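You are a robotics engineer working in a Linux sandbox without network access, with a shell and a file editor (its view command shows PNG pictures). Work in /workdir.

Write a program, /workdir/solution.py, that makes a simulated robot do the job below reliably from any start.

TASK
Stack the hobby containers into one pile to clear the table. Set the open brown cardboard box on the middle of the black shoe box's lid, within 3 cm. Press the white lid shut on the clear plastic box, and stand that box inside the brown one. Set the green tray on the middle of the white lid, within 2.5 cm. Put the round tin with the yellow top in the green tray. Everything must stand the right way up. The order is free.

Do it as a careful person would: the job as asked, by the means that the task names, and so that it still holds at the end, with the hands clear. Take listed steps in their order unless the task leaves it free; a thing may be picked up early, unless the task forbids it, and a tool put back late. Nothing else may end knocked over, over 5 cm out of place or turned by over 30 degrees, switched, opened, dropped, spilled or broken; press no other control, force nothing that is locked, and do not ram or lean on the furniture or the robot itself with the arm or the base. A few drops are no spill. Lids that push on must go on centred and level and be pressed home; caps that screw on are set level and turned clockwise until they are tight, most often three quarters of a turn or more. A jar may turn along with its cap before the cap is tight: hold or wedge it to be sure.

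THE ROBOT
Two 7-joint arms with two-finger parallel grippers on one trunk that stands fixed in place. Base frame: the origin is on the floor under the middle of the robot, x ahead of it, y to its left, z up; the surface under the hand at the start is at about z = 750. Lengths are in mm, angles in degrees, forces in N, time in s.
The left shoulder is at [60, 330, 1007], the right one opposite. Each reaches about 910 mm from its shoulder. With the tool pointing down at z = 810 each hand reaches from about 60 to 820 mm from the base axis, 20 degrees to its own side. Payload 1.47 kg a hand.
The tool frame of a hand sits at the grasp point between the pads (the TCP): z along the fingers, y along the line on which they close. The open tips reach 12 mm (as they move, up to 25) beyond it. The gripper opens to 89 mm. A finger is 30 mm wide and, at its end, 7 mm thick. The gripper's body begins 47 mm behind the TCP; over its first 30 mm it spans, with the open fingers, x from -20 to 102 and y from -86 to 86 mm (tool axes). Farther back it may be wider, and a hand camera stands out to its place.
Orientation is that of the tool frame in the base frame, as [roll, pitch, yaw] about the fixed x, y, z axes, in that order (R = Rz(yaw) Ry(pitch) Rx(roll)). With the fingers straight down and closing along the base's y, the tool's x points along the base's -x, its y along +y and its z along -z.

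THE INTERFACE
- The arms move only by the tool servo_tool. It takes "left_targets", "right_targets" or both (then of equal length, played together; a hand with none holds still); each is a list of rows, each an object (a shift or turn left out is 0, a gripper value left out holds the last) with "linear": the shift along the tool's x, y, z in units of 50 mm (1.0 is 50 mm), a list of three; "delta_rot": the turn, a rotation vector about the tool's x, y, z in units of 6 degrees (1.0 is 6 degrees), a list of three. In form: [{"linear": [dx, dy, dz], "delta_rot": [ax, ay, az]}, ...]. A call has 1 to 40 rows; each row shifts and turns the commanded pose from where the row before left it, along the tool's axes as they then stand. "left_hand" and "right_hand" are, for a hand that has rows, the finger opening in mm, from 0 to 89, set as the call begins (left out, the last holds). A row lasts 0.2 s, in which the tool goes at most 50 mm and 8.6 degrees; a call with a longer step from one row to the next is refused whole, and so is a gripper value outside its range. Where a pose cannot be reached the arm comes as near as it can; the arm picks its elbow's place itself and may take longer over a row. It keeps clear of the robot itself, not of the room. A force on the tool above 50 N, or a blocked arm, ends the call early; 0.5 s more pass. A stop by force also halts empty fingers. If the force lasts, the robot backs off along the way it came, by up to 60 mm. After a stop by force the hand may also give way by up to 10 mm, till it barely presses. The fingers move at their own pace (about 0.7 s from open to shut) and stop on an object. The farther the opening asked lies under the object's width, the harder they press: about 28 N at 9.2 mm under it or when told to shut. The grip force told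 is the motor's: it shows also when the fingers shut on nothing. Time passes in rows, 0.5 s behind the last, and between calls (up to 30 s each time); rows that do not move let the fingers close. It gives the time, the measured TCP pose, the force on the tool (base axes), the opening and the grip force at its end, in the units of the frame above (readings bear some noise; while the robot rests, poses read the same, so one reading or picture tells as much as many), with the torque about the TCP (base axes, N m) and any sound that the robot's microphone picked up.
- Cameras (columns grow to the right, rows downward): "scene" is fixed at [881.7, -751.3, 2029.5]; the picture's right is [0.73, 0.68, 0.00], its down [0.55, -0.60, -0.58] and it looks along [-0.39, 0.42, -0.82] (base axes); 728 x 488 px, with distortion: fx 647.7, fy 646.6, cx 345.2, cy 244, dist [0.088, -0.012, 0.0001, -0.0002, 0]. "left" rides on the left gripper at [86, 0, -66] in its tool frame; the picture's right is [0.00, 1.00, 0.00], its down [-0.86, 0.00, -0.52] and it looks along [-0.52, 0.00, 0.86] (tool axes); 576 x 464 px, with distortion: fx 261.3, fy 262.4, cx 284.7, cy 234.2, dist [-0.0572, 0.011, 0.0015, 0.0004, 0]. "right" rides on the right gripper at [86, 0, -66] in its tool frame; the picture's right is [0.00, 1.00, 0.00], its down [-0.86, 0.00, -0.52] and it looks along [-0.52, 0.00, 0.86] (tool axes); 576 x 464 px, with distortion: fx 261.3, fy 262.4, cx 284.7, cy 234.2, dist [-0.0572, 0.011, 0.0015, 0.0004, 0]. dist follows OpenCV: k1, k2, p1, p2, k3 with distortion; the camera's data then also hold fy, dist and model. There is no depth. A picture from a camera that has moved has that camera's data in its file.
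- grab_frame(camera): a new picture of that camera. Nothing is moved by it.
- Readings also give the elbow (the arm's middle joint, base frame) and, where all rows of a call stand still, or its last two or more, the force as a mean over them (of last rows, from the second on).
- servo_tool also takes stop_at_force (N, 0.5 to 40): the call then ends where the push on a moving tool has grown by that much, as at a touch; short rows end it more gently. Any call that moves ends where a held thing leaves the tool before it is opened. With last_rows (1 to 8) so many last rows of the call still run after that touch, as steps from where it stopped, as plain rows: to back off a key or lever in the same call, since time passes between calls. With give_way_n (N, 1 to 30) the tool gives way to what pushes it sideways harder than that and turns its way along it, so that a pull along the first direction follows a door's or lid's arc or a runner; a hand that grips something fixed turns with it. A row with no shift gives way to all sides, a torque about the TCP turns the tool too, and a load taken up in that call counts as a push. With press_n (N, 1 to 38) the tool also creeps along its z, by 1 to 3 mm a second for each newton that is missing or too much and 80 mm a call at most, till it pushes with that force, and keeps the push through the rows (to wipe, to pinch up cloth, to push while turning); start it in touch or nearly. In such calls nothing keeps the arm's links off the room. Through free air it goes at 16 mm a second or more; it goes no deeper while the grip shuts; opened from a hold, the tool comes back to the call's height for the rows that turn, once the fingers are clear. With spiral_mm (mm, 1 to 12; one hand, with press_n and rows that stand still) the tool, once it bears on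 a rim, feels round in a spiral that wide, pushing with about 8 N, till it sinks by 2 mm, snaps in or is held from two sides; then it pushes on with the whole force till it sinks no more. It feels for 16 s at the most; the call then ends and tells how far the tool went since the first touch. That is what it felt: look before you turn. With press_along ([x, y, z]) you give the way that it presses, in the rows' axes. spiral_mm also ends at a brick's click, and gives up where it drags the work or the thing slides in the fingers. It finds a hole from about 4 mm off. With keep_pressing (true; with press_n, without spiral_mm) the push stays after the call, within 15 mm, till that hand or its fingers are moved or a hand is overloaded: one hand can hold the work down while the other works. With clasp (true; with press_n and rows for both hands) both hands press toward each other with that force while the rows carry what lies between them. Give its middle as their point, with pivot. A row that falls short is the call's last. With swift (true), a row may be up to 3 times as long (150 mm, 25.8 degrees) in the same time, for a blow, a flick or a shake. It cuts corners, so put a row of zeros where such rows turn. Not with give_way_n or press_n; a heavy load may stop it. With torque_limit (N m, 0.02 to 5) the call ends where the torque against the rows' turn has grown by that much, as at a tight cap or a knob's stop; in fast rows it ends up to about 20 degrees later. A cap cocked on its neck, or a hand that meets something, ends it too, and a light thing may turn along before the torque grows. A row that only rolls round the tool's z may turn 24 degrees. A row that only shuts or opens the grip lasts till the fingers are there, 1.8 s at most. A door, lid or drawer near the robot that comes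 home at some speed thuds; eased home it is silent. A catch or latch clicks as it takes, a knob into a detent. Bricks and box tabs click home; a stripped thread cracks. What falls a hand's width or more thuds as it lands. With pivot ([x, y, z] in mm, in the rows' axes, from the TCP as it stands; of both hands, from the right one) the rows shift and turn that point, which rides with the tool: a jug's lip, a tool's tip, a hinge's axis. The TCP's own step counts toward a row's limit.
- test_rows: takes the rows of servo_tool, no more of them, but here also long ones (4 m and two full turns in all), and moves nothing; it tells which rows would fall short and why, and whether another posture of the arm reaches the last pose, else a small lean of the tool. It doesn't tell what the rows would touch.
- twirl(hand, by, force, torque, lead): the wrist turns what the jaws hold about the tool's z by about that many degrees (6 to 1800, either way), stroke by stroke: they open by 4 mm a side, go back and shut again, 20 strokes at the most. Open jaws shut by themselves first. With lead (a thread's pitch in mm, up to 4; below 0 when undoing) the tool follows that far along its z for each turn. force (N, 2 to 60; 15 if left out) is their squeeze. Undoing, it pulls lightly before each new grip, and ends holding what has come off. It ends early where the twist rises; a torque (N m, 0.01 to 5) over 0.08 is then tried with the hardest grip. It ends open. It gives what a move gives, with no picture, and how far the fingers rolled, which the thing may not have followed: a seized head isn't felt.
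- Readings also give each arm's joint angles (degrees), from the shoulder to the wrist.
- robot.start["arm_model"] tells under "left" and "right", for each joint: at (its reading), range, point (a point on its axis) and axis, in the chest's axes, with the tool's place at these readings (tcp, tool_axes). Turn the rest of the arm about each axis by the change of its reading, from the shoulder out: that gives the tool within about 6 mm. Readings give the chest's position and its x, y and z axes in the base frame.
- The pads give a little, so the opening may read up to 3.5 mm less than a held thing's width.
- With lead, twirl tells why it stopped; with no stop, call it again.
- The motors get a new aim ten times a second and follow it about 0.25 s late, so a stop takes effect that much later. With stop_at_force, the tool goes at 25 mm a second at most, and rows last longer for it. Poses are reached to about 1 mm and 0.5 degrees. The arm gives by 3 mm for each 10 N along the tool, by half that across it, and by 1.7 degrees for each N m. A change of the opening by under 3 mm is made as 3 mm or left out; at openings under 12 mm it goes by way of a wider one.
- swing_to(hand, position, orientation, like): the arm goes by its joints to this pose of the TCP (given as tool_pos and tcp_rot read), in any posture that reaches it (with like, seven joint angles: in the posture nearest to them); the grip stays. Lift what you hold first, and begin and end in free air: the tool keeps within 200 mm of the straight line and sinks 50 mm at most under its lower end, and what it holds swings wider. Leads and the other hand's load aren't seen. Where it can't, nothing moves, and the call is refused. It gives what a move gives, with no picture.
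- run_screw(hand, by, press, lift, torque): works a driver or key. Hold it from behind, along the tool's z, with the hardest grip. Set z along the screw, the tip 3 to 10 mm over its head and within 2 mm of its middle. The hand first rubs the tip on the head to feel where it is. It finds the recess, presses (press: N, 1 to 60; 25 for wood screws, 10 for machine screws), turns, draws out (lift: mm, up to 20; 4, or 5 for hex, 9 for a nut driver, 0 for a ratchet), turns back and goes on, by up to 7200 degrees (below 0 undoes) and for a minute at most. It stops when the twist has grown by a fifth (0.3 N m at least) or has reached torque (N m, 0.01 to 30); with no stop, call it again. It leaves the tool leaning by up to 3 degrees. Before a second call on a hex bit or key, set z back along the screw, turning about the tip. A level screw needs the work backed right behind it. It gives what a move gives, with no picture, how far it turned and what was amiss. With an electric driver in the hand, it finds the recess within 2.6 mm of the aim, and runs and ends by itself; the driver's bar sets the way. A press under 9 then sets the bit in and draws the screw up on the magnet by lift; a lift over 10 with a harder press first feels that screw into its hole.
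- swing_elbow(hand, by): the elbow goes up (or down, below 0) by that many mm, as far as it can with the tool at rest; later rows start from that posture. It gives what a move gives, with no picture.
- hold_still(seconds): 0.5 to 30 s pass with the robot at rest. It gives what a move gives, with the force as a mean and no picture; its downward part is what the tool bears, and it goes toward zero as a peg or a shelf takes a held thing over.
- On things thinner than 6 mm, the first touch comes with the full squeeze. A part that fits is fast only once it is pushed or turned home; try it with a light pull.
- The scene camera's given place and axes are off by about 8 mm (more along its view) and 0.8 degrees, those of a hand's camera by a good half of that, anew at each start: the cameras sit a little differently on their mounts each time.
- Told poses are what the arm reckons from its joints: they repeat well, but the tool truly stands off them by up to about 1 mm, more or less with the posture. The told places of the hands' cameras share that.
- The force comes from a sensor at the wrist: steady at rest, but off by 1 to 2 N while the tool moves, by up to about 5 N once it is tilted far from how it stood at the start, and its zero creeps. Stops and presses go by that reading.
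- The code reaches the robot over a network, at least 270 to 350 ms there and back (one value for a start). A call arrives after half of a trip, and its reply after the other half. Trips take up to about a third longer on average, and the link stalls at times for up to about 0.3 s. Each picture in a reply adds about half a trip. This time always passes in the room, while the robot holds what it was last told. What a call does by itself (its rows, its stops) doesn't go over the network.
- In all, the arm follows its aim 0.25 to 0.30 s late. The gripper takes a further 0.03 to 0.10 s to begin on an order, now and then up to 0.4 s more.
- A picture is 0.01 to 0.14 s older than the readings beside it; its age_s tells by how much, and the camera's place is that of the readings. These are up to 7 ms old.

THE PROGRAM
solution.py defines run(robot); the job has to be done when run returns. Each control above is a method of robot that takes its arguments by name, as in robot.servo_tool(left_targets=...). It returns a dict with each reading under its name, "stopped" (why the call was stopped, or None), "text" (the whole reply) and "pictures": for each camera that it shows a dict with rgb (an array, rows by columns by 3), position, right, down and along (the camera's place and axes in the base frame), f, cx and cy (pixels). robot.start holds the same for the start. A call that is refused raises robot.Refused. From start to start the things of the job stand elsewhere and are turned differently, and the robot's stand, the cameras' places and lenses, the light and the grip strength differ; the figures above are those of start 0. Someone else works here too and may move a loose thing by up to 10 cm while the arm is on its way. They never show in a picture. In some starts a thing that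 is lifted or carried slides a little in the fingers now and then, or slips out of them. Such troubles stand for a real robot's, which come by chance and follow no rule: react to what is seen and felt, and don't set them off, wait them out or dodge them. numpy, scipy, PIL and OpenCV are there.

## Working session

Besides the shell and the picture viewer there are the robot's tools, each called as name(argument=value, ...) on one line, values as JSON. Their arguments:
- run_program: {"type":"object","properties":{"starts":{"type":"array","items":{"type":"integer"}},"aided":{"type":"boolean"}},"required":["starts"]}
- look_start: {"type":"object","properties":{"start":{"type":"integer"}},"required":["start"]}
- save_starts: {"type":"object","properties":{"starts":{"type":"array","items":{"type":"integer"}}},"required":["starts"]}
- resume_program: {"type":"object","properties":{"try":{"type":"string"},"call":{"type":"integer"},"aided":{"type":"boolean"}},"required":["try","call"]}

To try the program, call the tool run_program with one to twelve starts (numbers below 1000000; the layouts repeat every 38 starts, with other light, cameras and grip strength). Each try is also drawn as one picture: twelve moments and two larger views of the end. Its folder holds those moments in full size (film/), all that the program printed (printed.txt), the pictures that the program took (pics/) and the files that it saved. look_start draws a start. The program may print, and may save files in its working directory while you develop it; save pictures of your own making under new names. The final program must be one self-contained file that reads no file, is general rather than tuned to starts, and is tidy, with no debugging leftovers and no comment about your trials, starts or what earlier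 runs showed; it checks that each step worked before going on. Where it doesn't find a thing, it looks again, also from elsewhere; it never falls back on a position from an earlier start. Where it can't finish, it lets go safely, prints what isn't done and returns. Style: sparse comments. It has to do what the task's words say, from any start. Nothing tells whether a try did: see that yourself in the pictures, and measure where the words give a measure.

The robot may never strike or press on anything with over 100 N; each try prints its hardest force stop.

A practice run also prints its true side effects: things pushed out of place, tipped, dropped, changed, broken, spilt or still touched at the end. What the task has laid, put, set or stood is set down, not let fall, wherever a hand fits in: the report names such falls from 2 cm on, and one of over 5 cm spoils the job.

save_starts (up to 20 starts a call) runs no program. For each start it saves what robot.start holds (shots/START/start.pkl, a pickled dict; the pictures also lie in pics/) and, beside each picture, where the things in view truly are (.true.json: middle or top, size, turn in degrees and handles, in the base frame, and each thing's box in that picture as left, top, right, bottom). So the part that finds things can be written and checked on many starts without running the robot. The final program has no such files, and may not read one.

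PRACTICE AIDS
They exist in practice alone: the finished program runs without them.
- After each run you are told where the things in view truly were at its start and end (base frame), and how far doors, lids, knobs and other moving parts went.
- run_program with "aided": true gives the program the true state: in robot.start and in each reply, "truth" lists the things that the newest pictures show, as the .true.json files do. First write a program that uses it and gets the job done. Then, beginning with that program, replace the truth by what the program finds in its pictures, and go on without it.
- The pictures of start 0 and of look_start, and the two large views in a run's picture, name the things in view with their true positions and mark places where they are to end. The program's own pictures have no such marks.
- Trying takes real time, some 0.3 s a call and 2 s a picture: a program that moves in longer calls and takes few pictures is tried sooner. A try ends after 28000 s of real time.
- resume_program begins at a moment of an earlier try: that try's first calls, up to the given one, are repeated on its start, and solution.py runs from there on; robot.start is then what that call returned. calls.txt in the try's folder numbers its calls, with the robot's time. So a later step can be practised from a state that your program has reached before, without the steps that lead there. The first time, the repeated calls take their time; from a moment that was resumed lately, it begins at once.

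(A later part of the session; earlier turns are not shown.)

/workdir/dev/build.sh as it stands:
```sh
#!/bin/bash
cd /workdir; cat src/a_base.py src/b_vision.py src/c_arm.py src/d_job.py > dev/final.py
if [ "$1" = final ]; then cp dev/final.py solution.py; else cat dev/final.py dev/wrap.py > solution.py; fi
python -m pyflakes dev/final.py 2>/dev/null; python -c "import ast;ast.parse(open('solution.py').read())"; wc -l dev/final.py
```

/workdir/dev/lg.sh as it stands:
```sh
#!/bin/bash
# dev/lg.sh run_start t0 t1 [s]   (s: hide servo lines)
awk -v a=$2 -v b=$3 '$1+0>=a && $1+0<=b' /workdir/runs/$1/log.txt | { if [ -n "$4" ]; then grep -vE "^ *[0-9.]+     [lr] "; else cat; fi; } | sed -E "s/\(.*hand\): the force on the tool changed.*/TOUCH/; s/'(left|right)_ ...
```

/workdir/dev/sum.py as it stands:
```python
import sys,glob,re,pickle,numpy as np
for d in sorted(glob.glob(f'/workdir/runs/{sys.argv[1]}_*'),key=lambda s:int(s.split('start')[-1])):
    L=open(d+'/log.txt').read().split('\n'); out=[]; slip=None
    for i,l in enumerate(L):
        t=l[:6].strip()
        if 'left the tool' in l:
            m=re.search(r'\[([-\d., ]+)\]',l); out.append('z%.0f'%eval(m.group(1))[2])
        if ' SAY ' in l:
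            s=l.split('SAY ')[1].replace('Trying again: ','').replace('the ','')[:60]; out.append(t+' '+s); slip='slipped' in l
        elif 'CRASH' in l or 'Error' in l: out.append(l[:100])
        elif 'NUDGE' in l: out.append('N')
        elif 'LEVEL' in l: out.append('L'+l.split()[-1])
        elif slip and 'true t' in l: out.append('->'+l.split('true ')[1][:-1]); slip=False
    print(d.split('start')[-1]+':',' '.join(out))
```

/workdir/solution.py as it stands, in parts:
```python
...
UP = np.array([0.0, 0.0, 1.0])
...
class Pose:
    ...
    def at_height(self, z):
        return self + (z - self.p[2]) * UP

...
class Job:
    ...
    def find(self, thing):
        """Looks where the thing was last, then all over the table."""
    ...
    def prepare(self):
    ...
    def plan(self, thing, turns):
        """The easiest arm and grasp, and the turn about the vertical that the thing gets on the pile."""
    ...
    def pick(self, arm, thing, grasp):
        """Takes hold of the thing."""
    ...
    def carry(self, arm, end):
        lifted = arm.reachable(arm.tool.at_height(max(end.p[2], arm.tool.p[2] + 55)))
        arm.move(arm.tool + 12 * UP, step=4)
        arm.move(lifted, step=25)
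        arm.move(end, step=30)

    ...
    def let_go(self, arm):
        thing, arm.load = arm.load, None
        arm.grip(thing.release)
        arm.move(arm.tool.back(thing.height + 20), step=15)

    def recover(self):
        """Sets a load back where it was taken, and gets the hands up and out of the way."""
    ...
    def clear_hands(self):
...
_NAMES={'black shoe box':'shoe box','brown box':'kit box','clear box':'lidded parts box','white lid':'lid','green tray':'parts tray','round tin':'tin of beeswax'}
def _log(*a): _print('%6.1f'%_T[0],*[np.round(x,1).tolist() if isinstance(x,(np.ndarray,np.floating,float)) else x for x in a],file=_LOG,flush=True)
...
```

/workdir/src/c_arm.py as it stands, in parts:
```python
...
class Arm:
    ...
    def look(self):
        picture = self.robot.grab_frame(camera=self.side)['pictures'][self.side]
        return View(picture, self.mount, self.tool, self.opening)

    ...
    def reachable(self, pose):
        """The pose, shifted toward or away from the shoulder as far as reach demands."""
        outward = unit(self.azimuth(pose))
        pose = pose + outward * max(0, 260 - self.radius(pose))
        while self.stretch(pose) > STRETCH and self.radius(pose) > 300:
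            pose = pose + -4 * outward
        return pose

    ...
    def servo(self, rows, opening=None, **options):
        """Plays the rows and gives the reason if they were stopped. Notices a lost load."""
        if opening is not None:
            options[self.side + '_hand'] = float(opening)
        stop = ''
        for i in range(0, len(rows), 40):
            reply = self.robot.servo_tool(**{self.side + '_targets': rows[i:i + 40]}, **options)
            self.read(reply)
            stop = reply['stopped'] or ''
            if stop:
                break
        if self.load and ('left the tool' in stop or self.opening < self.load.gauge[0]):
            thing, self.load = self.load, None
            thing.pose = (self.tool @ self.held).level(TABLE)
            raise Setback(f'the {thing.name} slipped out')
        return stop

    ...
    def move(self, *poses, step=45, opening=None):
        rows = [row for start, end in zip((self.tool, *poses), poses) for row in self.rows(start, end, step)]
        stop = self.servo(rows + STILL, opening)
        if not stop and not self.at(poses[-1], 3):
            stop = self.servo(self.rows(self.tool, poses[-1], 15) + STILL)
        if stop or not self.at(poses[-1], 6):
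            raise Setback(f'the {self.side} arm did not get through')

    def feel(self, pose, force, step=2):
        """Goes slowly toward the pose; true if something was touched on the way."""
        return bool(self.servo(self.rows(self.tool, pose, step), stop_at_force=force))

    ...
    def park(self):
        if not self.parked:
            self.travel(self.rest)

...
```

run_program(starts=[12,13,14,15,16,17,18,19,20,21,22,23], aided=true)

```text
start 12: the program ran to its end; ended at 316 s after 155 calls; force stops 0; side effects: none; picture: runs/023_start12/film.png
truly, at the start (base frame, mm): kit box middle [311.0, 402.0, 768.0], turned -94.0 degrees; box lid middle [390.0, 50.0, 852.0], turned 0.0 degrees; lidded parts box middle [319.0, -560.0, 780.0], turned 75.0 degrees; kit box top [311.0, 402.0, 751.0], turned -94.0 degrees; parts tray middle [688.0, -218.0, 758.0], turned 0.0 degrees; lid middle [460.0, -180.0, 763.0], turned -90.0 degrees; tin of beeswax middle [541.0, 247.0, 762.0], turned -93.0 degrees; parts tray top [688.0, -218.0, 751.0], turned 0.0 degrees; shoe box middle [390.0, 50.0, 808.0], turned 0.0 degrees; front bumper middle [593.0, 27.0, 751.0], turned -12.0 degrees; rear bumper middle [617.0, 60.0, 751.0], turned -49.0 degrees; side panel middle [685.0, 140.0, 807.0], turned 18.0 degrees; hub disc middle [636.0, 83.0, 751.0], turned -25.0 degrees; hub disc middle [644.0, 22.0, 751.0], turned -132.0 degrees; axle bar middle [633.0, -20.0, 751.0], turned -80.0 degrees; dashboard middle [666.0, 91.0, 751.0], turned -109.0 degrees
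truly, at the end (base frame, mm): kit box middle [389.0, 51.0, 887.0], turned -90.0 degrees; box lid middle [390.0, 50.0, 851.0], turned 0.0 degrees; parts tray middle [398.0, 60.0, 947.0], turned 0.0 degrees; lid middle [399.0, 60.0, 931.0], turned 1.0 degrees; tin of beeswax middle [398.0, 59.0, 953.0], turned 134.0 degrees; parts tray top [398.0, 60.0, 940.0], turned 0.0 degrees; display base middle [605.0, -555.0, 756.0], turned -90.0 degrees
The pile is complete.

start 13: the program ran to its end; ended at 302 s after 149 calls; force stops 0; side effects: none; picture: runs/023_start13/film.png
truly, at the start (base frame, mm): kit box middle [422.0, 337.0, 768.0], turned 164.0 degrees; box lid middle [440.0, 0.0, 852.0], turned 0.0 degrees; lidded parts box middle [363.0, -317.0, 780.0], turned 60.0 degrees; kit box top [422.0, 337.0, 751.0], turned 164.0 degrees; parts tray middle [833.0, -201.0, 758.0], turned 0.0 degrees; lid middle [510.0, -230.0, 763.0], turned -90.0 degrees; tin of beeswax middle [610.0, 200.0, 762.0], turned -90.0 degrees; parts tray top [833.0, -201.0, 751.0], turned 0.0 degrees; shoe box middle [440.0, 0.0, 808.0], turned 0.0 degrees; side panel middle [735.0, 90.0, 807.0], turned 18.0 degrees; front bumper middle [643.0, -23.0, 751.0], turned -12.0 degrees; rear bumper middle [667.0, 10.0, 751.0], turned -49.0 degrees; hub disc middle [686.0, 33.0, 751.0], turned -25.0 degrees; windscreen frame middle [735.0, 118.0, 789.0], turned 108.0 degrees; steering wheel middle [738.0, 104.0, 771.0], turned 108.0 degrees; dashboard middle [716.0, 41.0, 751.0], turned -109.0 degrees
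truly, at the end (base frame, mm): kit box middle [442.0, 8.0, 887.0], turned 92.0 degrees; box lid middle [440.0, 0.0, 851.0], turned 0.0 degrees; lidded parts box middle [439.0, 14.0, 901.0], turned 2.0 degrees; parts tray middle [439.0, 14.0, 947.0], turned 3.0 degrees; lid middle [439.0, 14.0, 930.0], turned -178.0 degrees; tin of beeswax middle [438.0, 12.0, 953.0], turned 138.0 degrees; parts tray top [439.0, 14.0, 940.0], turned 3.0 degrees
The pile is complete.

start 14: the program ran to its end; ended at 305 s after 149 calls; force stops 0; side effects: none; picture: runs/023_start14/film.png
truly, at the start (base frame, mm): kit box middle [413.0, 431.0, 768.0], turned 100.0 degrees; box lid middle [440.0, 50.0, 852.0], turned 0.0 degrees; lidded parts box middle [507.0, -455.0, 780.0], turned 130.0 degrees; kit box top [413.0, 431.0, 751.0], turned 100.0 degrees; parts tray middle [720.0, -207.0, 758.0], turned 0.0 degrees; lid middle [510.0, -180.0, 763.0], turned -90.0 degrees; tin of beeswax middle [592.0, 209.0, 762.0], turned -91.0 degrees; parts tray top [720.0, -207.0, 751.0], turned 0.0 degrees; shoe box middle [440.0, 50.0, 808.0], turned 0.0 degrees; front bumper middle [643.0, 27.0, 751.0], turned -12.0 degrees; rear bumper middle [667.0, 60.0, 751.0], turned -49.0 degrees; side panel middle [735.0, 140.0, 807.0], turned 18.0 degrees
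truly, at the end (base frame, mm): kit box middle [442.0, 53.0, 887.0], turned 0.0 degrees; box lid middle [440.0, 50.0, 851.0], turned 0.0 degrees; lidded parts box middle [441.0, 65.0, 902.0], turned 179.0 degrees; parts tray middle [440.0, 66.0, 947.0], turned -1.0 degrees; lid middle [441.0, 65.0, 931.0], turned -1.0 degrees; tin of beeswax middle [443.0, 64.0, 953.0], turned 118.0 degrees; parts tray top [440.0, 66.0, 940.0], turned -1.0 degrees
The pile is complete.

start 15: the program ran to its end; ended at 320 s after 153 calls; force stops 0; side effects: none; picture: runs/023_start15/film.png
truly, at the start (base frame, mm): kit box middle [382.0, 314.0, 768.0], turned 91.0 degrees; box lid middle [390.0, 100.0, 852.0], turned 0.0 degrees; lidded parts box middle [369.0, -413.0, 780.0], turned 138.0 degrees; kit box top [382.0, 314.0, 751.0], turned 91.0 degrees; parts tray middle [749.0, -126.0, 758.0], turned 0.0 degrees; lid middle [460.0, -130.0, 763.0], turned -90.0 degrees; tin of beeswax middle [560.0, 300.0, 762.0], turned -90.0 degrees; parts tray top [749.0, -126.0, 751.0], turned 0.0 degrees; shoe box middle [390.0, 100.0, 808.0], turned 0.0 degrees; front bumper middle [593.0, 77.0, 751.0], turned -12.0 degrees; plywood sheet middle [675.0, -285.0, 751.0], turned -8.0 degrees; rear bumper middle [617.0, 110.0, 751.0], turned -49.0 degrees; side panel middle [685.0, 190.0, 807.0], turned 18.0 degrees; hub disc middle [636.0, 133.0, 751.0], turned -25.0 degrees; axle bar middle [633.0, 30.0, 751.0], turned -80.0 degrees; hub disc middle [644.0, 72.0, 751.0], turned -132.0 degrees
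truly, at the end (base frame, mm): kit box middle [392.0, 102.0, 887.0], turned 90.0 degrees; box lid middle [390.0, 100.0, 851.0], turned 0.0 degrees; lidded parts box middle [392.0, 112.0, 902.0], turned 179.0 degrees; parts tray middle [393.0, 112.0, 947.0], turned -1.0 degrees; lid middle [392.0, 112.0, 931.0], turned -1.0 degrees; tin of beeswax middle [395.0, 109.0, 953.0], turned 135.0 degrees; parts tray top [393.0, 112.0, 940.0], turned -1.0 degrees; display base middle [605.0, -505.0, 756.0], turned -90.0 degrees
The pile is complete.

start 16: the program ran to its end; ended at 358 s after 178 calls; force stops 0; side effects: none; picture: runs/023_start16/film.png
truly, at the start (base frame, mm): kit box middle [406.0, 394.0, 768.0], turned -129.0 degrees; box lid middle [440.0, 100.0, 852.0], turned 0.0 degrees; lidded parts box middle [376.0, -490.0, 780.0], turned 83.0 degrees; kit box top [406.0, 394.0, 751.0], turned -129.0 degrees; parts tray middle [661.0, -97.0, 758.0], turned 0.0 degrees; lid middle [510.0, -130.0, 763.0], turned -90.0 degrees; tin of beeswax middle [615.0, 306.0, 762.0], turned -83.0 degrees; parts tray top [661.0, -97.0, 751.0], turned 0.0 degrees; shoe box middle [440.0, 100.0, 808.0], turned 0.0 degrees; plywood sheet middle [725.0, -285.0, 751.0], turned -8.0 degrees; display base middle [655.0, -505.0, 756.0], turned -90.0 degrees; front bumper middle [643.0, 77.0, 751.0], turned -12.0 degrees; hub disc middle [766.0, -255.0, 751.0], turned -8.0 degrees
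truly, at the end (base frame, mm): kit box middle [440.0, 99.0, 888.0], turned 180.0 degrees; box lid middle [440.0, 100.0, 852.0], turned 0.0 degrees; lidded parts box middle [439.0, 109.0, 902.0], turned 0.0 degrees; parts tray middle [439.0, 109.0, 948.0], turned 1.0 degrees; lid middle [439.0, 109.0, 931.0], turned 0.0 degrees; tin of beeswax middle [438.0, 108.0, 954.0], turned 144.0 degrees; parts tray top [439.0, 109.0, 941.0], turned 1.0 degrees
Trying again: the clear box is no longer where it was seen.
The pile is complete.

start 17: the program ran to its end; ended at 388 s after 195 calls; force stops 0; side effects: none; picture: runs/023_start17/film.png
truly, at the start (base frame, mm): kit box middle [339.0, 561.0, 768.0], turned 40.0 degrees; box lid middle [390.0, 100.0, 852.0], turned 0.0 degrees; lidded parts box middle [445.0, -531.0, 780.0], turned 78.0 degrees; kit box top [339.0, 561.0, 751.0], turned 40.0 degrees; parts tray middle [514.0, -347.0, 758.0], turned 0.0 degrees; lid middle [460.0, -130.0, 763.0], turned -90.0 degrees; tin of beeswax middle [565.0, 313.0, 762.0], turned 6.0 degrees; parts tray top [514.0, -347.0, 751.0], turned 0.0 degrees; shoe box middle [390.0, 100.0, 808.0], turned 0.0 degrees; plywood sheet middle [675.0, -285.0, 751.0], turned -8.0 degrees; front bumper middle [593.0, 77.0, 751.0], turned -12.0 degrees; rear bumper middle [617.0, 110.0, 751.0], turned -49.0 degrees; hub disc middle [716.0, -255.0, 751.0], turned -8.0 degrees; spoked wheel middle [654.0, -32.0, 751.0], turned 6.0 degrees; axle bar middle [633.0, 30.0, 751.0], turned -80.0 degrees; side panel middle [685.0, 190.0, 807.0], turned 18.0 degrees
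truly, at the end (base frame, mm): kit box middle [391.0, 101.0, 888.0], turned 0.0 degrees; box lid middle [390.0, 100.0, 852.0], turned 0.0 degrees; lidded parts box middle [398.0, 100.0, 902.0], turned -179.0 degrees; parts tray middle [398.0, 101.0, 948.0], turned 1.0 degrees; lid middle [398.0, 100.0, 931.0], turned 1.0 degrees; tin of beeswax middle [398.0, 101.0, 954.0], turned -80.0 degrees; parts tray top [398.0, 101.0, 941.0], turned 1.0 degrees; display base middle [605.0, -505.0, 756.0], turned -90.0 degrees
truly, parts that move: kitchen scale tare button slides from 0 (shut) to 2 (open) mm: -0 at the start, -0 to -0 on the way, -0 at the end
Trying again: the brown box has been moved.
Trying again: the round tin slipped out.
The pile is complete.

start 18: the program ran to its end; ended at 304 s after 149 calls; force stops 0; side effects: none; picture: runs/023_start18/film.png
truly, at the start (base frame, mm): kit box middle [373.0, 324.0, 768.0], turned -146.0 degrees; box lid middle [440.0, 50.0, 852.0], turned 0.0 degrees; lidded parts box middle [350.0, -439.0, 780.0], turned 28.0 degrees; kit box top [373.0, 324.0, 751.0], turned -146.0 degrees; parts tray middle [781.0, -168.0, 758.0], turned 0.0 degrees; lid middle [510.0, -180.0, 763.0], turned -90.0 degrees; tin of beeswax middle [610.0, 250.0, 762.0], turned -90.0 degrees; parts tray top [781.0, -168.0, 751.0], turned 0.0 degrees; shoe box middle [440.0, 50.0, 808.0], turned 0.0 degrees
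truly, at the end (base frame, mm): kit box middle [442.0, 50.0, 887.0], turned -180.0 degrees; box lid middle [440.0, 50.0, 851.0], turned 0.0 degrees; lidded parts box middle [441.0, 57.0, 902.0], turned 0.0 degrees; parts tray middle [441.0, 57.0, 947.0], turned 0.0 degrees; lid middle [441.0, 57.0, 931.0], turned 0.0 degrees; tin of beeswax middle [440.0, 55.0, 953.0], turned 135.0 degrees; parts tray top [441.0, 57.0, 940.0], turned 0.0 degrees
The pile is complete.

start 19: the program ran to its end; ended at 296 s after 149 calls; force stops 0; side effects: none; picture: runs/023_start19/film.png
truly, at the start (base frame, mm): kit box middle [453.0, 464.0, 768.0], turned -176.0 degrees; box lid middle [440.0, 50.0, 852.0], turned 0.0 degrees; lidded parts box middle [335.0, -524.0, 780.0], turned 40.0 degrees; kit box top [453.0, 464.0, 751.0], turned -176.0 degrees; parts tray middle [698.0, -203.0, 758.0], turned 0.0 degrees; lid middle [510.0, -180.0, 763.0], turned -90.0 degrees; tin of beeswax middle [610.0, 250.0, 762.0], turned -90.0 degrees; parts tray top [698.0, -203.0, 751.0], turned 0.0 degrees; shoe box middle [440.0, 50.0, 808.0], turned 0.0 degrees; front bumper middle [643.0, 27.0, 751.0], turned -12.0 degrees; side panel middle [735.0, 140.0, 807.0], turned 18.0 degrees; rear bumper middle [667.0, 60.0, 751.0], turned -49.0 degrees; hub disc middle [686.0, 83.0, 751.0], turned -25.0 degrees; windscreen frame middle [735.0, 168.0, 789.0], turned 108.0 degrees; hub disc middle [694.0, 22.0, 751.0], turned -132.0 degrees; dashboard middle [716.0, 91.0, 751.0], turned -109.0 degrees
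truly, at the end (base frame, mm): kit box middle [440.0, 51.0, 887.0], turned 90.0 degrees; box lid middle [440.0, 50.0, 851.0], turned 0.0 degrees; lidded parts box middle [439.0, 56.0, 902.0], turned -179.0 degrees; parts tray middle [439.0, 56.0, 947.0], turned 1.0 degrees; lid middle [439.0, 56.0, 931.0], turned -179.0 degrees; tin of beeswax middle [438.0, 55.0, 953.0], turned 136.0 degrees; parts tray top [439.0, 56.0, 940.0], turned 1.0 degrees
The pile is complete.

start 20: the program ran to its end; ended at 327 s after 157 calls; force stops 0; side effects: none; picture: runs/023_start20/film.png
truly, at the start (base frame, mm): kit box middle [396.0, 431.0, 768.0], turned -71.0 degrees; box lid middle [440.0, 100.0, 852.0], turned 0.0 degrees; lidded parts box middle [490.0, -498.0, 780.0], turned 174.0 degrees; kit box top [396.0, 431.0, 751.0], turned -71.0 degrees; parts tray middle [691.0, -135.0, 758.0], turned 0.0 degrees; lid middle [510.0, -130.0, 763.0], turned -90.0 degrees; tin of beeswax middle [623.0, 305.0, 762.0], turned 176.0 degrees; parts tray top [691.0, -135.0, 751.0], turned 0.0 degrees; shoe box middle [440.0, 100.0, 808.0], turned 0.0 degrees
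truly, at the end (base frame, mm): kit box middle [440.0, 100.0, 887.0], turned -90.0 degrees; box lid middle [440.0, 100.0, 851.0], turned 0.0 degrees; lidded parts box middle [449.0, 108.0, 902.0], turned 180.0 degrees; parts tray middle [448.0, 108.0, 947.0], turned 0.0 degrees; lid middle [449.0, 108.0, 931.0], turned 0.0 degrees; tin of beeswax middle [448.0, 106.0, 953.0], turned 60.0 degrees; parts tray top [448.0, 108.0, 940.0], turned 0.0 degrees
The pile is complete.

start 21: the program ran to its end; ended at 309 s after 152 calls; force stops 0; side effects: none; picture: runs/023_start21/film.png
truly, at the start (base frame, mm): kit box middle [426.0, 471.0, 768.0], turned 157.0 degrees; box lid middle [440.0, 100.0, 852.0], turned 0.0 degrees; lidded parts box middle [529.0, -500.0, 780.0], turned 95.0 degrees; kit box top [426.0, 471.0, 751.0], turned 157.0 degrees; parts tray middle [802.0, -139.0, 758.0], turned 0.0 degrees; lid middle [510.0, -130.0, 763.0], turned -90.0 degrees; tin of beeswax middle [654.0, 312.0, 762.0], turned 92.0 degrees; parts tray top [802.0, -139.0, 751.0], turned 0.0 degrees; shoe box middle [440.0, 100.0, 808.0], turned 0.0 degrees; front bumper middle [643.0, 77.0, 751.0], turned -12.0 degrees; rear bumper middle [667.0, 110.0, 751.0], turned -49.0 degrees; side panel middle [735.0, 190.0, 807.0], turned 18.0 degrees; hub disc middle [686.0, 133.0, 751.0], turned -25.0 degrees; windscreen frame middle [735.0, 218.0, 789.0], turned 108.0 degrees; hub disc middle [694.0, 72.0, 751.0], turned -132.0 degrees; dashboard middle [716.0, 141.0, 751.0], turned -109.0 degrees
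truly, at the end (base frame, mm): kit box middle [439.0, 101.0, 888.0], turned 90.0 degrees; box lid middle [440.0, 100.0, 852.0], turned 0.0 degrees; lidded parts box middle [447.0, 97.0, 902.0], turned -179.0 degrees; parts tray middle [446.0, 96.0, 948.0], turned 1.0 degrees; lid middle [447.0, 97.0, 931.0], turned 1.0 degrees; tin of beeswax middle [447.0, 95.0, 954.0], turned -42.0 degrees; parts tray top [446.0, 96.0, 941.0], turned 1.0 degrees
The pile is complete.

start 22: the program ran to its end; ended at 283 s after 141 calls; force stops 1, the hardest at 55 N; side effects: food box tipped; picture: runs/023_start22/film.png
truly, at the start (base frame, mm): kit box middle [417.0, 432.0, 768.0], turned -73.0 degrees; box lid middle [440.0, 0.0, 852.0], turned 0.0 degrees; lidded parts box middle [428.0, -557.0, 780.0], turned 111.0 degrees; kit box top [417.0, 432.0, 751.0], turned -73.0 degrees; parts tray middle [738.0, -208.0, 758.0], turned 0.0 degrees; lid middle [510.0, -230.0, 763.0], turned -90.0 degrees; tin of beeswax middle [610.0, 200.0, 762.0], turned -90.0 degrees; parts tray top [738.0, -208.0, 751.0], turned 0.0 degrees; shoe box middle [440.0, 0.0, 808.0], turned 0.0 degrees; side panel middle [735.0, 90.0, 807.0], turned 18.0 degrees; front bumper middle [643.0, -23.0, 751.0], turned -12.0 degrees; rear bumper middle [667.0, 10.0, 751.0], turned -49.0 degrees; hub disc middle [686.0, 33.0, 751.0], turned -25.0 degrees; windscreen frame middle [735.0, 118.0, 789.0], turned 108.0 degrees; steering wheel middle [738.0, 104.0, 771.0], turned 108.0 degrees; side panel middle [730.0, 106.0, 757.0], turned 18.0 degrees
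truly, at the end (base frame, mm): kit box middle [447.0, 3.0, 887.0], turned 179.0 degrees; box lid middle [443.0, -1.0, 851.0], turned 0.0 degrees; lidded parts box middle [458.0, -41.0, 912.0], turned -178.0 degrees; kit box top [447.0, 3.0, 871.0], turned 179.0 degrees; parts tray middle [738.0, -208.0, 758.0], turned 0.0 degrees; lid middle [449.0, 58.0, 880.0], turned -1.0 degrees; tin of beeswax middle [610.0, 200.0, 762.0], turned -90.0 degrees; parts tray top [738.0, -208.0, 751.0], turned 0.0 degrees
Trying again: the brown box has been moved.
Trying again: the white lid slipped out.
Trying again: the right arm did not get through.
Trying again: the right arm did not get through.
Trying again: the right arm did not get through.
Trying again: the right arm did not get through.
Trying again: the white lid slipped out.
Stopped: the white lid slipped out. Not done: press the white lid shut; set the green tray on the lid; put the tin in the tray.

start 23: the program ran to its end; ended at 294 s after 148 calls; force stops 0; side effects: none; picture: runs/023_start23/film.png
truly, at the start (base frame, mm): kit box middle [365.0, 489.0, 768.0], turned 147.0 degrees; box lid middle [390.0, 50.0, 852.0], turned 0.0 degrees; lidded parts box middle [337.0, -384.0, 780.0], turned 30.0 degrees; kit box top [365.0, 489.0, 751.0], turned 147.0 degrees; parts tray middle [720.0, -213.0, 758.0], turned 0.0 degrees; lid middle [460.0, -180.0, 763.0], turned -90.0 degrees; tin of beeswax middle [485.0, 240.0, 762.0], turned -50.0 degrees; parts tray top [720.0, -213.0, 751.0], turned 0.0 degrees; shoe box middle [390.0, 50.0, 808.0], turned 0.0 degrees; side panel middle [685.0, 140.0, 807.0], turned 18.0 degrees; front bumper middle [593.0, 27.0, 751.0], turned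 -12.0 degrees; rear bumper middle [617.0, 60.0, 751.0], turned -49.0 degrees; hub disc middle [636.0, 83.0, 751.0], turned -25.0 degrees; windscreen frame middle [685.0, 168.0, 789.0], turned 108.0 degrees; steering wheel middle [688.0, 154.0, 771.0], turned 108.0 degrees; dashboard middle [666.0, 91.0, 751.0], turned -109.0 degrees
truly, at the end (base frame, mm): kit box middle [390.0, 52.0, 888.0], turned 90.0 degrees; box lid middle [390.0, 50.0, 852.0], turned 0.0 degrees; lidded parts box middle [389.0, 63.0, 902.0], turned 0.0 degrees; kit box top [390.0, 52.0, 871.0], turned 90.0 degrees; parts tray middle [389.0, 63.0, 948.0], turned -1.0 degrees; lid middle [389.0, 63.0, 931.0], turned 180.0 degrees; tin of beeswax middle [389.0, 61.0, 954.0], turned 145.0 degrees; parts tray top [389.0, 63.0, 941.0], turned -1.0 degrees; display base middle [605.0, -555.0, 756.0], turned -90.0 degrees
The pile is complete.
```

```bash
cd /workdir && python dev/sum.py 023
```

```text
12: N N L4.6 L3.0 312.1 The pile is complete.
13: N L4.0 L2.2 298.0 The pile is complete.
14: N L5.3 L3.3 301.2 The pile is complete.
15: N L3.8 L2.1 316.0 The pile is complete.
16: 130.3 clear box is no longer where it was seen. N L4.5 L3.4 354.7 The pile is complete.
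17: 106.2 brown box has been moved. N L4.8 L3.5 z886 347.7 round tin slipped out. ->t0 384.5 The pile is complete.
18: N L5.0 L3.0 300.3 The pile is complete.
19: N L5.2 L3.4 292.3 The pile is complete.
20: N N L4.6 L2.7 323.6 The pile is complete.
21: N L5.0 L4.0 305.1 The pile is complete.
22: 71.7 brown box has been moved. z1024 191.9 white lid slipped out. 200.8 right arm did not get through. 210.9 right arm did not get through. z962 217.4 right arm did not get through. z969 z1003 226.6 right arm did not get through. z993 275.7 white lid slipped out. 279.6 Stopped: white lid slipped out. Not done: press white lid sh
23: N L4.8 L3.5 290.1 The pile is complete.
```

```bash
cd /workdir && dev/lg.sh 023_start22 180 280 | cut -c1-150 | head -60; ls runs/023_start22/*.pkl | tail -12 | tr '\n' ' '
```

```text
 181.4 r 8 {'saf': 2} [468.2, -233.0, 793.3] [-179.9, 3.6, -90.1] F [-0.4, 0.3, 0.5] w 25.9 row 6 TOUCH
 183.8 r 4 {'press_n': 3, h: 0.0} [468.6, -232.7, 793.1] [-179.9, 3.7, -90.0] F [-1.0, -0.3, 2.92] w 11.9 
 183.8 TRACK 32 pick white lid 0.90 [512.2, -229.2, 755.5] y-89.7 t4.0 ERR [-0.2, 0.1, 0.0] 0.3 (true t4)
 186.0 r 4 [468.2, -232.2, 803.2] [-180.0, 3.6, -90.1] F [-0.2, 0.2, -0.6] w 11.9 
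 188.9 r 10 [468.4, -233.3, 1025.9] [180.0, 3.7, -90.1] F [-0.1, 0.3, -0.6] w 11.9 
 191.9 r 13 [439.2, 20.7, 1023.5] [179.1, 0.3, -3.8] F [-0.3, 0.1, -0.2] w 0.0 row 12 (right hand): the held thing left the tool; the commanded 
 191.9 SAY Trying again: the white lid slipped out.
 193.6 r 3 {h: 20.0} [439.6, 20.7, 1023.9] [179.2, 0.2, -3.8] F [-0.1, 0.01, -0.12] w 19.9 
 195.8 r 6 [439.4, 21.7, 1094.0] [179.2, 0.2, -3.8] F [-0.2, 0.1, -0.4] w 19.9 
 199.4 r 11 [441.1, 73.7, 954.8] [-179.0, -1.0, 46.2] F [-1.5, 7.6, 29.8] w 23.4 
 200.8 r 3 [438.6, 76.0, 954.9] [-179.6, -1.3, 46.4] F [-1.9, 1.9, 3.6] w 25.9 row 3 (right hand): the force on the tool passed its limit at 55 
 200.8 SAY Trying again: the right arm did not get through.
 203.2 r 3 {h: 25.9} [437.8, 77.7, 955.2] [-179.6, -1.3, 46.7] F [-0.64, 0.81, 2.53] w 26.9 
 205.4 r 6 [438.8, 73.0, 1023.0] [-179.6, -1.4, 46.2] F [-0.1, 0.1, -0.3] w 26.2 
 206.6 r 2 [437.3, 76.2, 1025.1] [-179.6, -1.3, 46.7] F [0.0, 0.0, -0.4] w 26.2 
 209.0 r 4 [439.9, 66.6, 941.7] [-179.9, -0.9, 46.1] F [-2.5, 0.4, 12.6] w 26.2 
 210.9 r 2 [441.3, 66.7, 941.7] [-179.6, -0.7, 46.2] F [-4.6, -0.4, 24.3] w 22.0 
 210.9 SAY Trying again: the right arm did not get through.
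 213.0 r 3 {h: 22.0} [442.5, 66.8, 942.0] [-179.8, -0.5, 46.1] F [-4.1, 0.39, 24.01] w 19.2 
 214.2 r 6 [441.6, 61.3, 961.5] [179.9, 1.0, 45.9] F [-0.4, 0.0, -0.4] w 22.0 row 3 (right hand): the held thing left the tool; the commanded 
 215.5 r 2 [441.7, 66.0, 942.1] [-179.9, -0.7, 46.0] F [-2.0, -1.6, 13.6] w 22.8 
 217.4 r 2 [439.0, 66.7, 940.3] [-179.7, -0.7, 46.2] F [-6.7, -0.3, 21.3] w 22.4 
 217.4 SAY Trying again: the right arm did not get through.
 218.9 r 3 {h: 22.4} [438.2, 65.6, 938.8] [179.8, -0.6, 46.0] F [-7.25, -1.73, 20.78] w 19.9 
 220.4 r 6 [440.2, 61.5, 969.3] [179.9, 0.6, 45.9] F [-0.2, 0.1, 0.0] w 22.8 row 4 (right hand): the held thing left the tool; the commanded 
 222.4 r 2 [439.5, 67.1, 942.0] [-179.8, -0.8, 46.3] F [-1.3, -0.3, 11.5] w 14.3 
 224.2 r 2 [439.4, 65.7, 939.0] [180.0, -0.5, 46.2] F [-8.0, -0.6, 21.3] w 19.6 
 224.2 SEE 33 inspect white lid 0.00 NONE
 226.6 r 21 [442.5, 61.4, 1003.2] [179.9, 0.6, 45.4] F [-0.2, 0.2, -0.3] w 22.4 row 3 (right hand): the held thing left the tool; the commanded 
 226.6 SAY Trying again: the right arm did not get through.
 228.0 r 3 {h: 22.4} [442.5, 61.3, 1003.1] [179.9, 0.7, 45.4] F [-0.1, 0.2, -0.36] w 22.4 
 230.2 r 6 [442.7, 61.9, 1072.9] [179.9, 0.7, 45.4] F [-0.1, 0.2, -0.4] w 22.4 
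 232.1 r 5 [441.0, 64.3, 936.7] [179.8, -0.4, 45.8] F [0.1, -0.2, 4.7] w 22.4 
 232.1 SEE 34 inspect white lid 0.00 NONE
 238.2 r 21 [482.4, -480.2, 1197.6] [179.5, 0.0, -90.0] F [-0.3, 0.2, -0.4] w 22.4 
 239.5 r 2 [480.2, -479.8, 1200.0] [-179.8, -0.1, -90.0] F [-0.3, 0.2, -0.4] w 22.4 
 239.5 SEE 35 overviews white lid 0.82 [474.6, -5.8, 935.4] y26.3 t1.2 ERR [-1.2, -62.7, 37.9] 16.3 (true t11)
 244.8 r 17 [474.0, -6.2, 1119.7] [-179.8, 0.0, 38.0] F [0.1, 0.0, -0.4] w 22.4 
 244.8 SEE 36 inspect white lid 0.97 [467.1, 57.1, 896.2] y10.4 t10.5 ERR [1.1, -0.4, -1.5] 0.4 (true t11)
 247.4 r 3 [466.3, 57.7, 1079.9] [-180.0, 0.1, 43.7] F [0.0, 0.3, -0.3] w 22.4 
 247.4 SEE 37 inspect white lid 0.99 [467.6, 56.9, 897.1] y10.3 t11.6 ERR [1.6, -0.8, -0.6] 0.3 (true t11)
 247.4 PLAN white lid left [0.0, -42.5, 38.0] head 11.5 tilt 0.0
 251.7 r 13 [339.7, -450.5, 1100.3] [-180.0, -0.4, -0.1] F [-0.2, 0.4, -0.4] w 22.4 
 255.5 l 10 {h: 26.0} [435.8, 64.6, 1103.8] [-171.7, -8.1, 10.3] F [-0.4, 0.2, 0.0] w 25.9 
 255.5 SEE 38 confirm white lid 1.00 [466.4, 57.4, 896.2] y-169.2 t11.2 ERR [0.4, -0.0, -1.5] 0.8 (true t11)
 258.9 l 6 [452.0, 88.9, 959.2] [-172.2, -8.2, 10.4] F [-0.2, -0.1, 0.0] w 25.9 
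 258.9 SEE 39 confirm white lid 0.96 [466.4, 57.2, 896.2] y-169.1 t11.3 ERR [0.4, -0.2, -1.5] 0.9 (true t11)
 261.0 l 3 [451.5, 90.5, 947.2] [-172.6, -8.4, 11.0] F [0.0, 0.0, 0.0] w 25.9 
 263.1 l 8 {'saf': 2} [453.3, 92.0, 939.6] [-172.7, -8.5, 11.0] F [-0.3, 0.0, 0.3] w 25.9 row 6 TOUCH
 265.6 l 4 {'press_n': 3, h: 0.0} [453.3, 91.9, 939.1] [-173.3, -8.8, 11.0] F [0.24, -0.47, 2.77] w 11.9 
 265.6 TRACK 40 pick white lid 0.94 [467.2, 55.2, 896.6] y-168.9 t11.0 ERR [0.1, -0.1, -0.1] 0.1 (true t11)
 267.8 l 4 [452.8, 92.5, 948.7] [-172.8, -8.5, 10.9] F [-0.1, 0.1, -0.6] w 11.9 
 269.8 l 5 [453.7, 91.6, 1025.8] [-173.2, -9.0, 11.4] F [-0.4, 0.1, -0.3] w 11.9 
 271.9 l 6 [445.6, -36.5, 1025.7] [179.6, -0.3, 2.1] F [-0.2, 0.3, -0.6] w 11.9 
 271.9 TRACK 41 put white lid 0.75 [447.7, -79.7, 988.7] y-177.8 t0.4 ERR [0.6, -0.7, 1.2] 0.2 (true t1)
 271.9 FOLLOW 41 put clear box 0.00 NONE
 275.7 l 12 [442.4, 47.4, 992.9] [179.3, 0.0, 2.0] F [-0.3, 0.1, -0.2] w 0.0 row 12 (left hand): the held thing left the tool; the commanded 
 275.7 SAY Trying again: the white lid slipped out.
 277.6 l 3 {h: 20.0} [442.4, 47.3, 993.1] [179.2, 0.0, 2.0] F [-0.28, 0.1, -0.02] w 19.9 
 279.6 l 6 [442.4, 48.5, 1062.9] [179.2, 0.0, 2.0] F [-0.4, 0.1, -0.2] w 19.9 
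runs/023_start22/s030_confirm.pkl runs/023_start22/s031_confirm.pkl runs/023_start22/s032_pick.pkl runs/023_start22/s033_inspect.pkl runs/023_start22/s034_inspect.pkl runs/023_start22/s035_overviews.pkl runs/023_start22/s036_inspect.pkl runs/023_start22/s037_inspect.pkl runs/023_start22/s038_confirm.pkl runs/023_start22/s039_confirm.pkl runs/023_start22/s040_pick.pkl runs/023_start22/s041_put.pkl 
```

View /workdir/runs/023_start22/film.png

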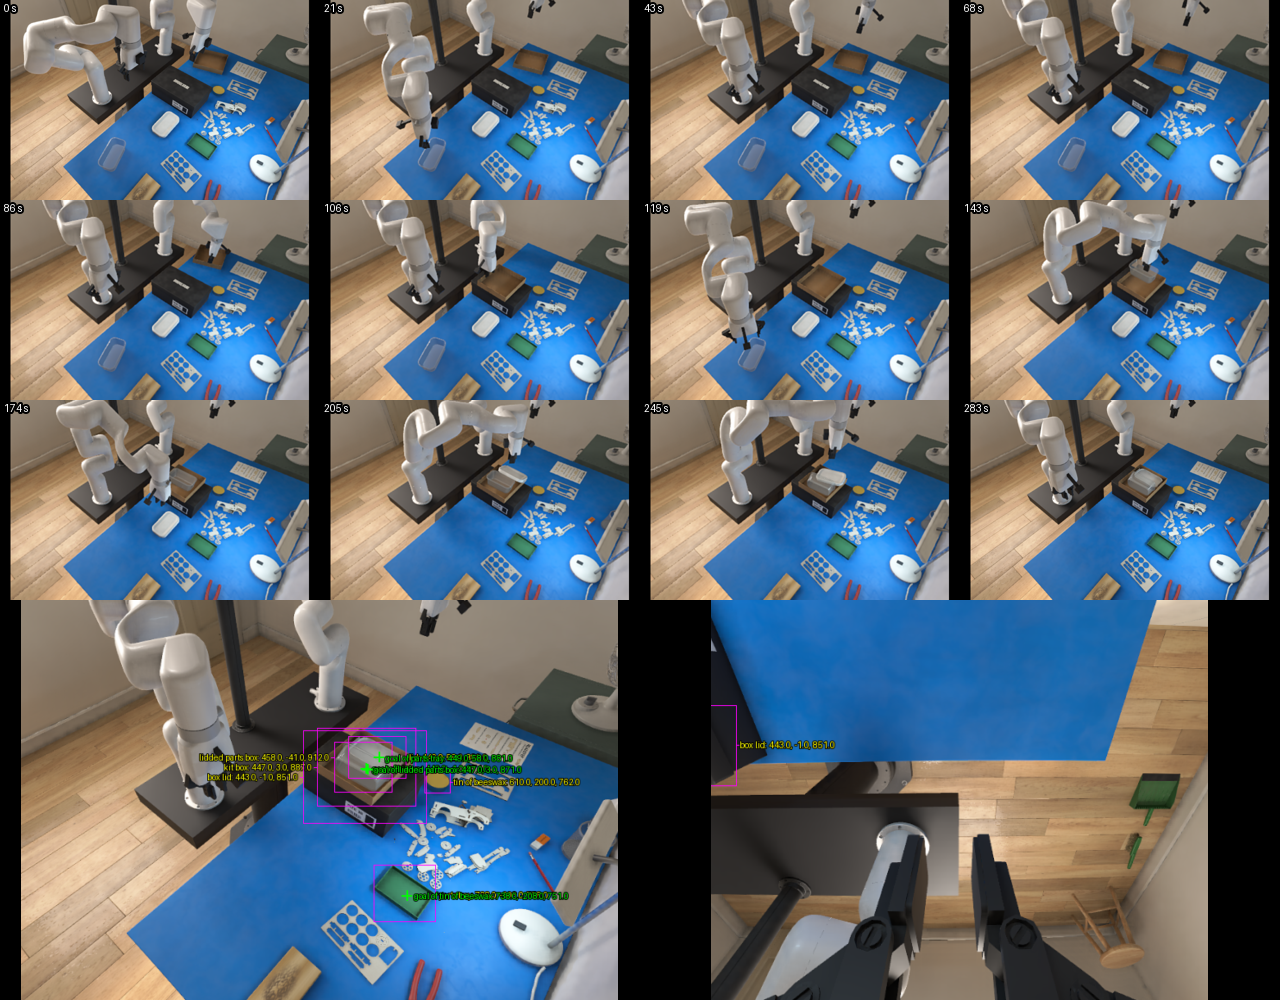

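```bash
cd /workdir && cat > dev/e20.py <<'E'

def _job(robot):
    job=Job(robot); job.prepare()
    def truth(t):
        robot.grab_frame(camera='scene'); return _TR[_NAMES[t.name]]
    dead=set()
    for k in range(6):
        for t in (job.tray,job.lid,job.tin,job.tub):
            if t in dead: continue
            try:
                job.find(t); arm,grasp,_=job.plan(t,(0,180)); job.pick(arm,t,grasp)
            except (Setback,Unfinished) as e:
                _log('EXP skip',t.name,str(e)); job.recover()
                if isinstance(e,Unfinished): dead.add(t)
                continue
            c0=np.array(truth(t)['centre']); z0=arm.tool.p[2]; o=arm.tool
            try:
                end=arm.reachable(o+[0,arm.sign*90,{job.tub:195}.get(t,225)])
                job.carry(arm,end); arm.look(); c=np.array(_TR[_NAMES[t.name]]['centre'])
                _log('EXP carried',t.name,'slide',(c-c0-(arm.tool.p-o.p)),_TR[_NAMES[t.name]]['tilt'])
                arm.move(arm.reachable(o.at_height(end.p[2])),o+25*UP,step=25); arm.feel(o+-10*UP,2); job.let_go(arm)
            except Setback as e:
                at=arm.tool.p-o.p; job.recover(); arm.park(); tr=truth(t)
                _log('EXP',str(e),'at',at,'moved',np.array(tr['centre'])-c0,'tilt',tr['tilt'])
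                if tr['tilt']>25: dead.add(t)
                job.album=[]
    job.clear_hands()
_run=_job
E
sed -i 's/thing.pose = (self.tool @ self.held).level(TABLE)/thing.pose = (self.tool @ self.held).level(TABLE + 100)/' src/c_arm.py
dev/build.sh; cat dev/e20.py >> solution.py
```

```text
941 dev/final.py
```

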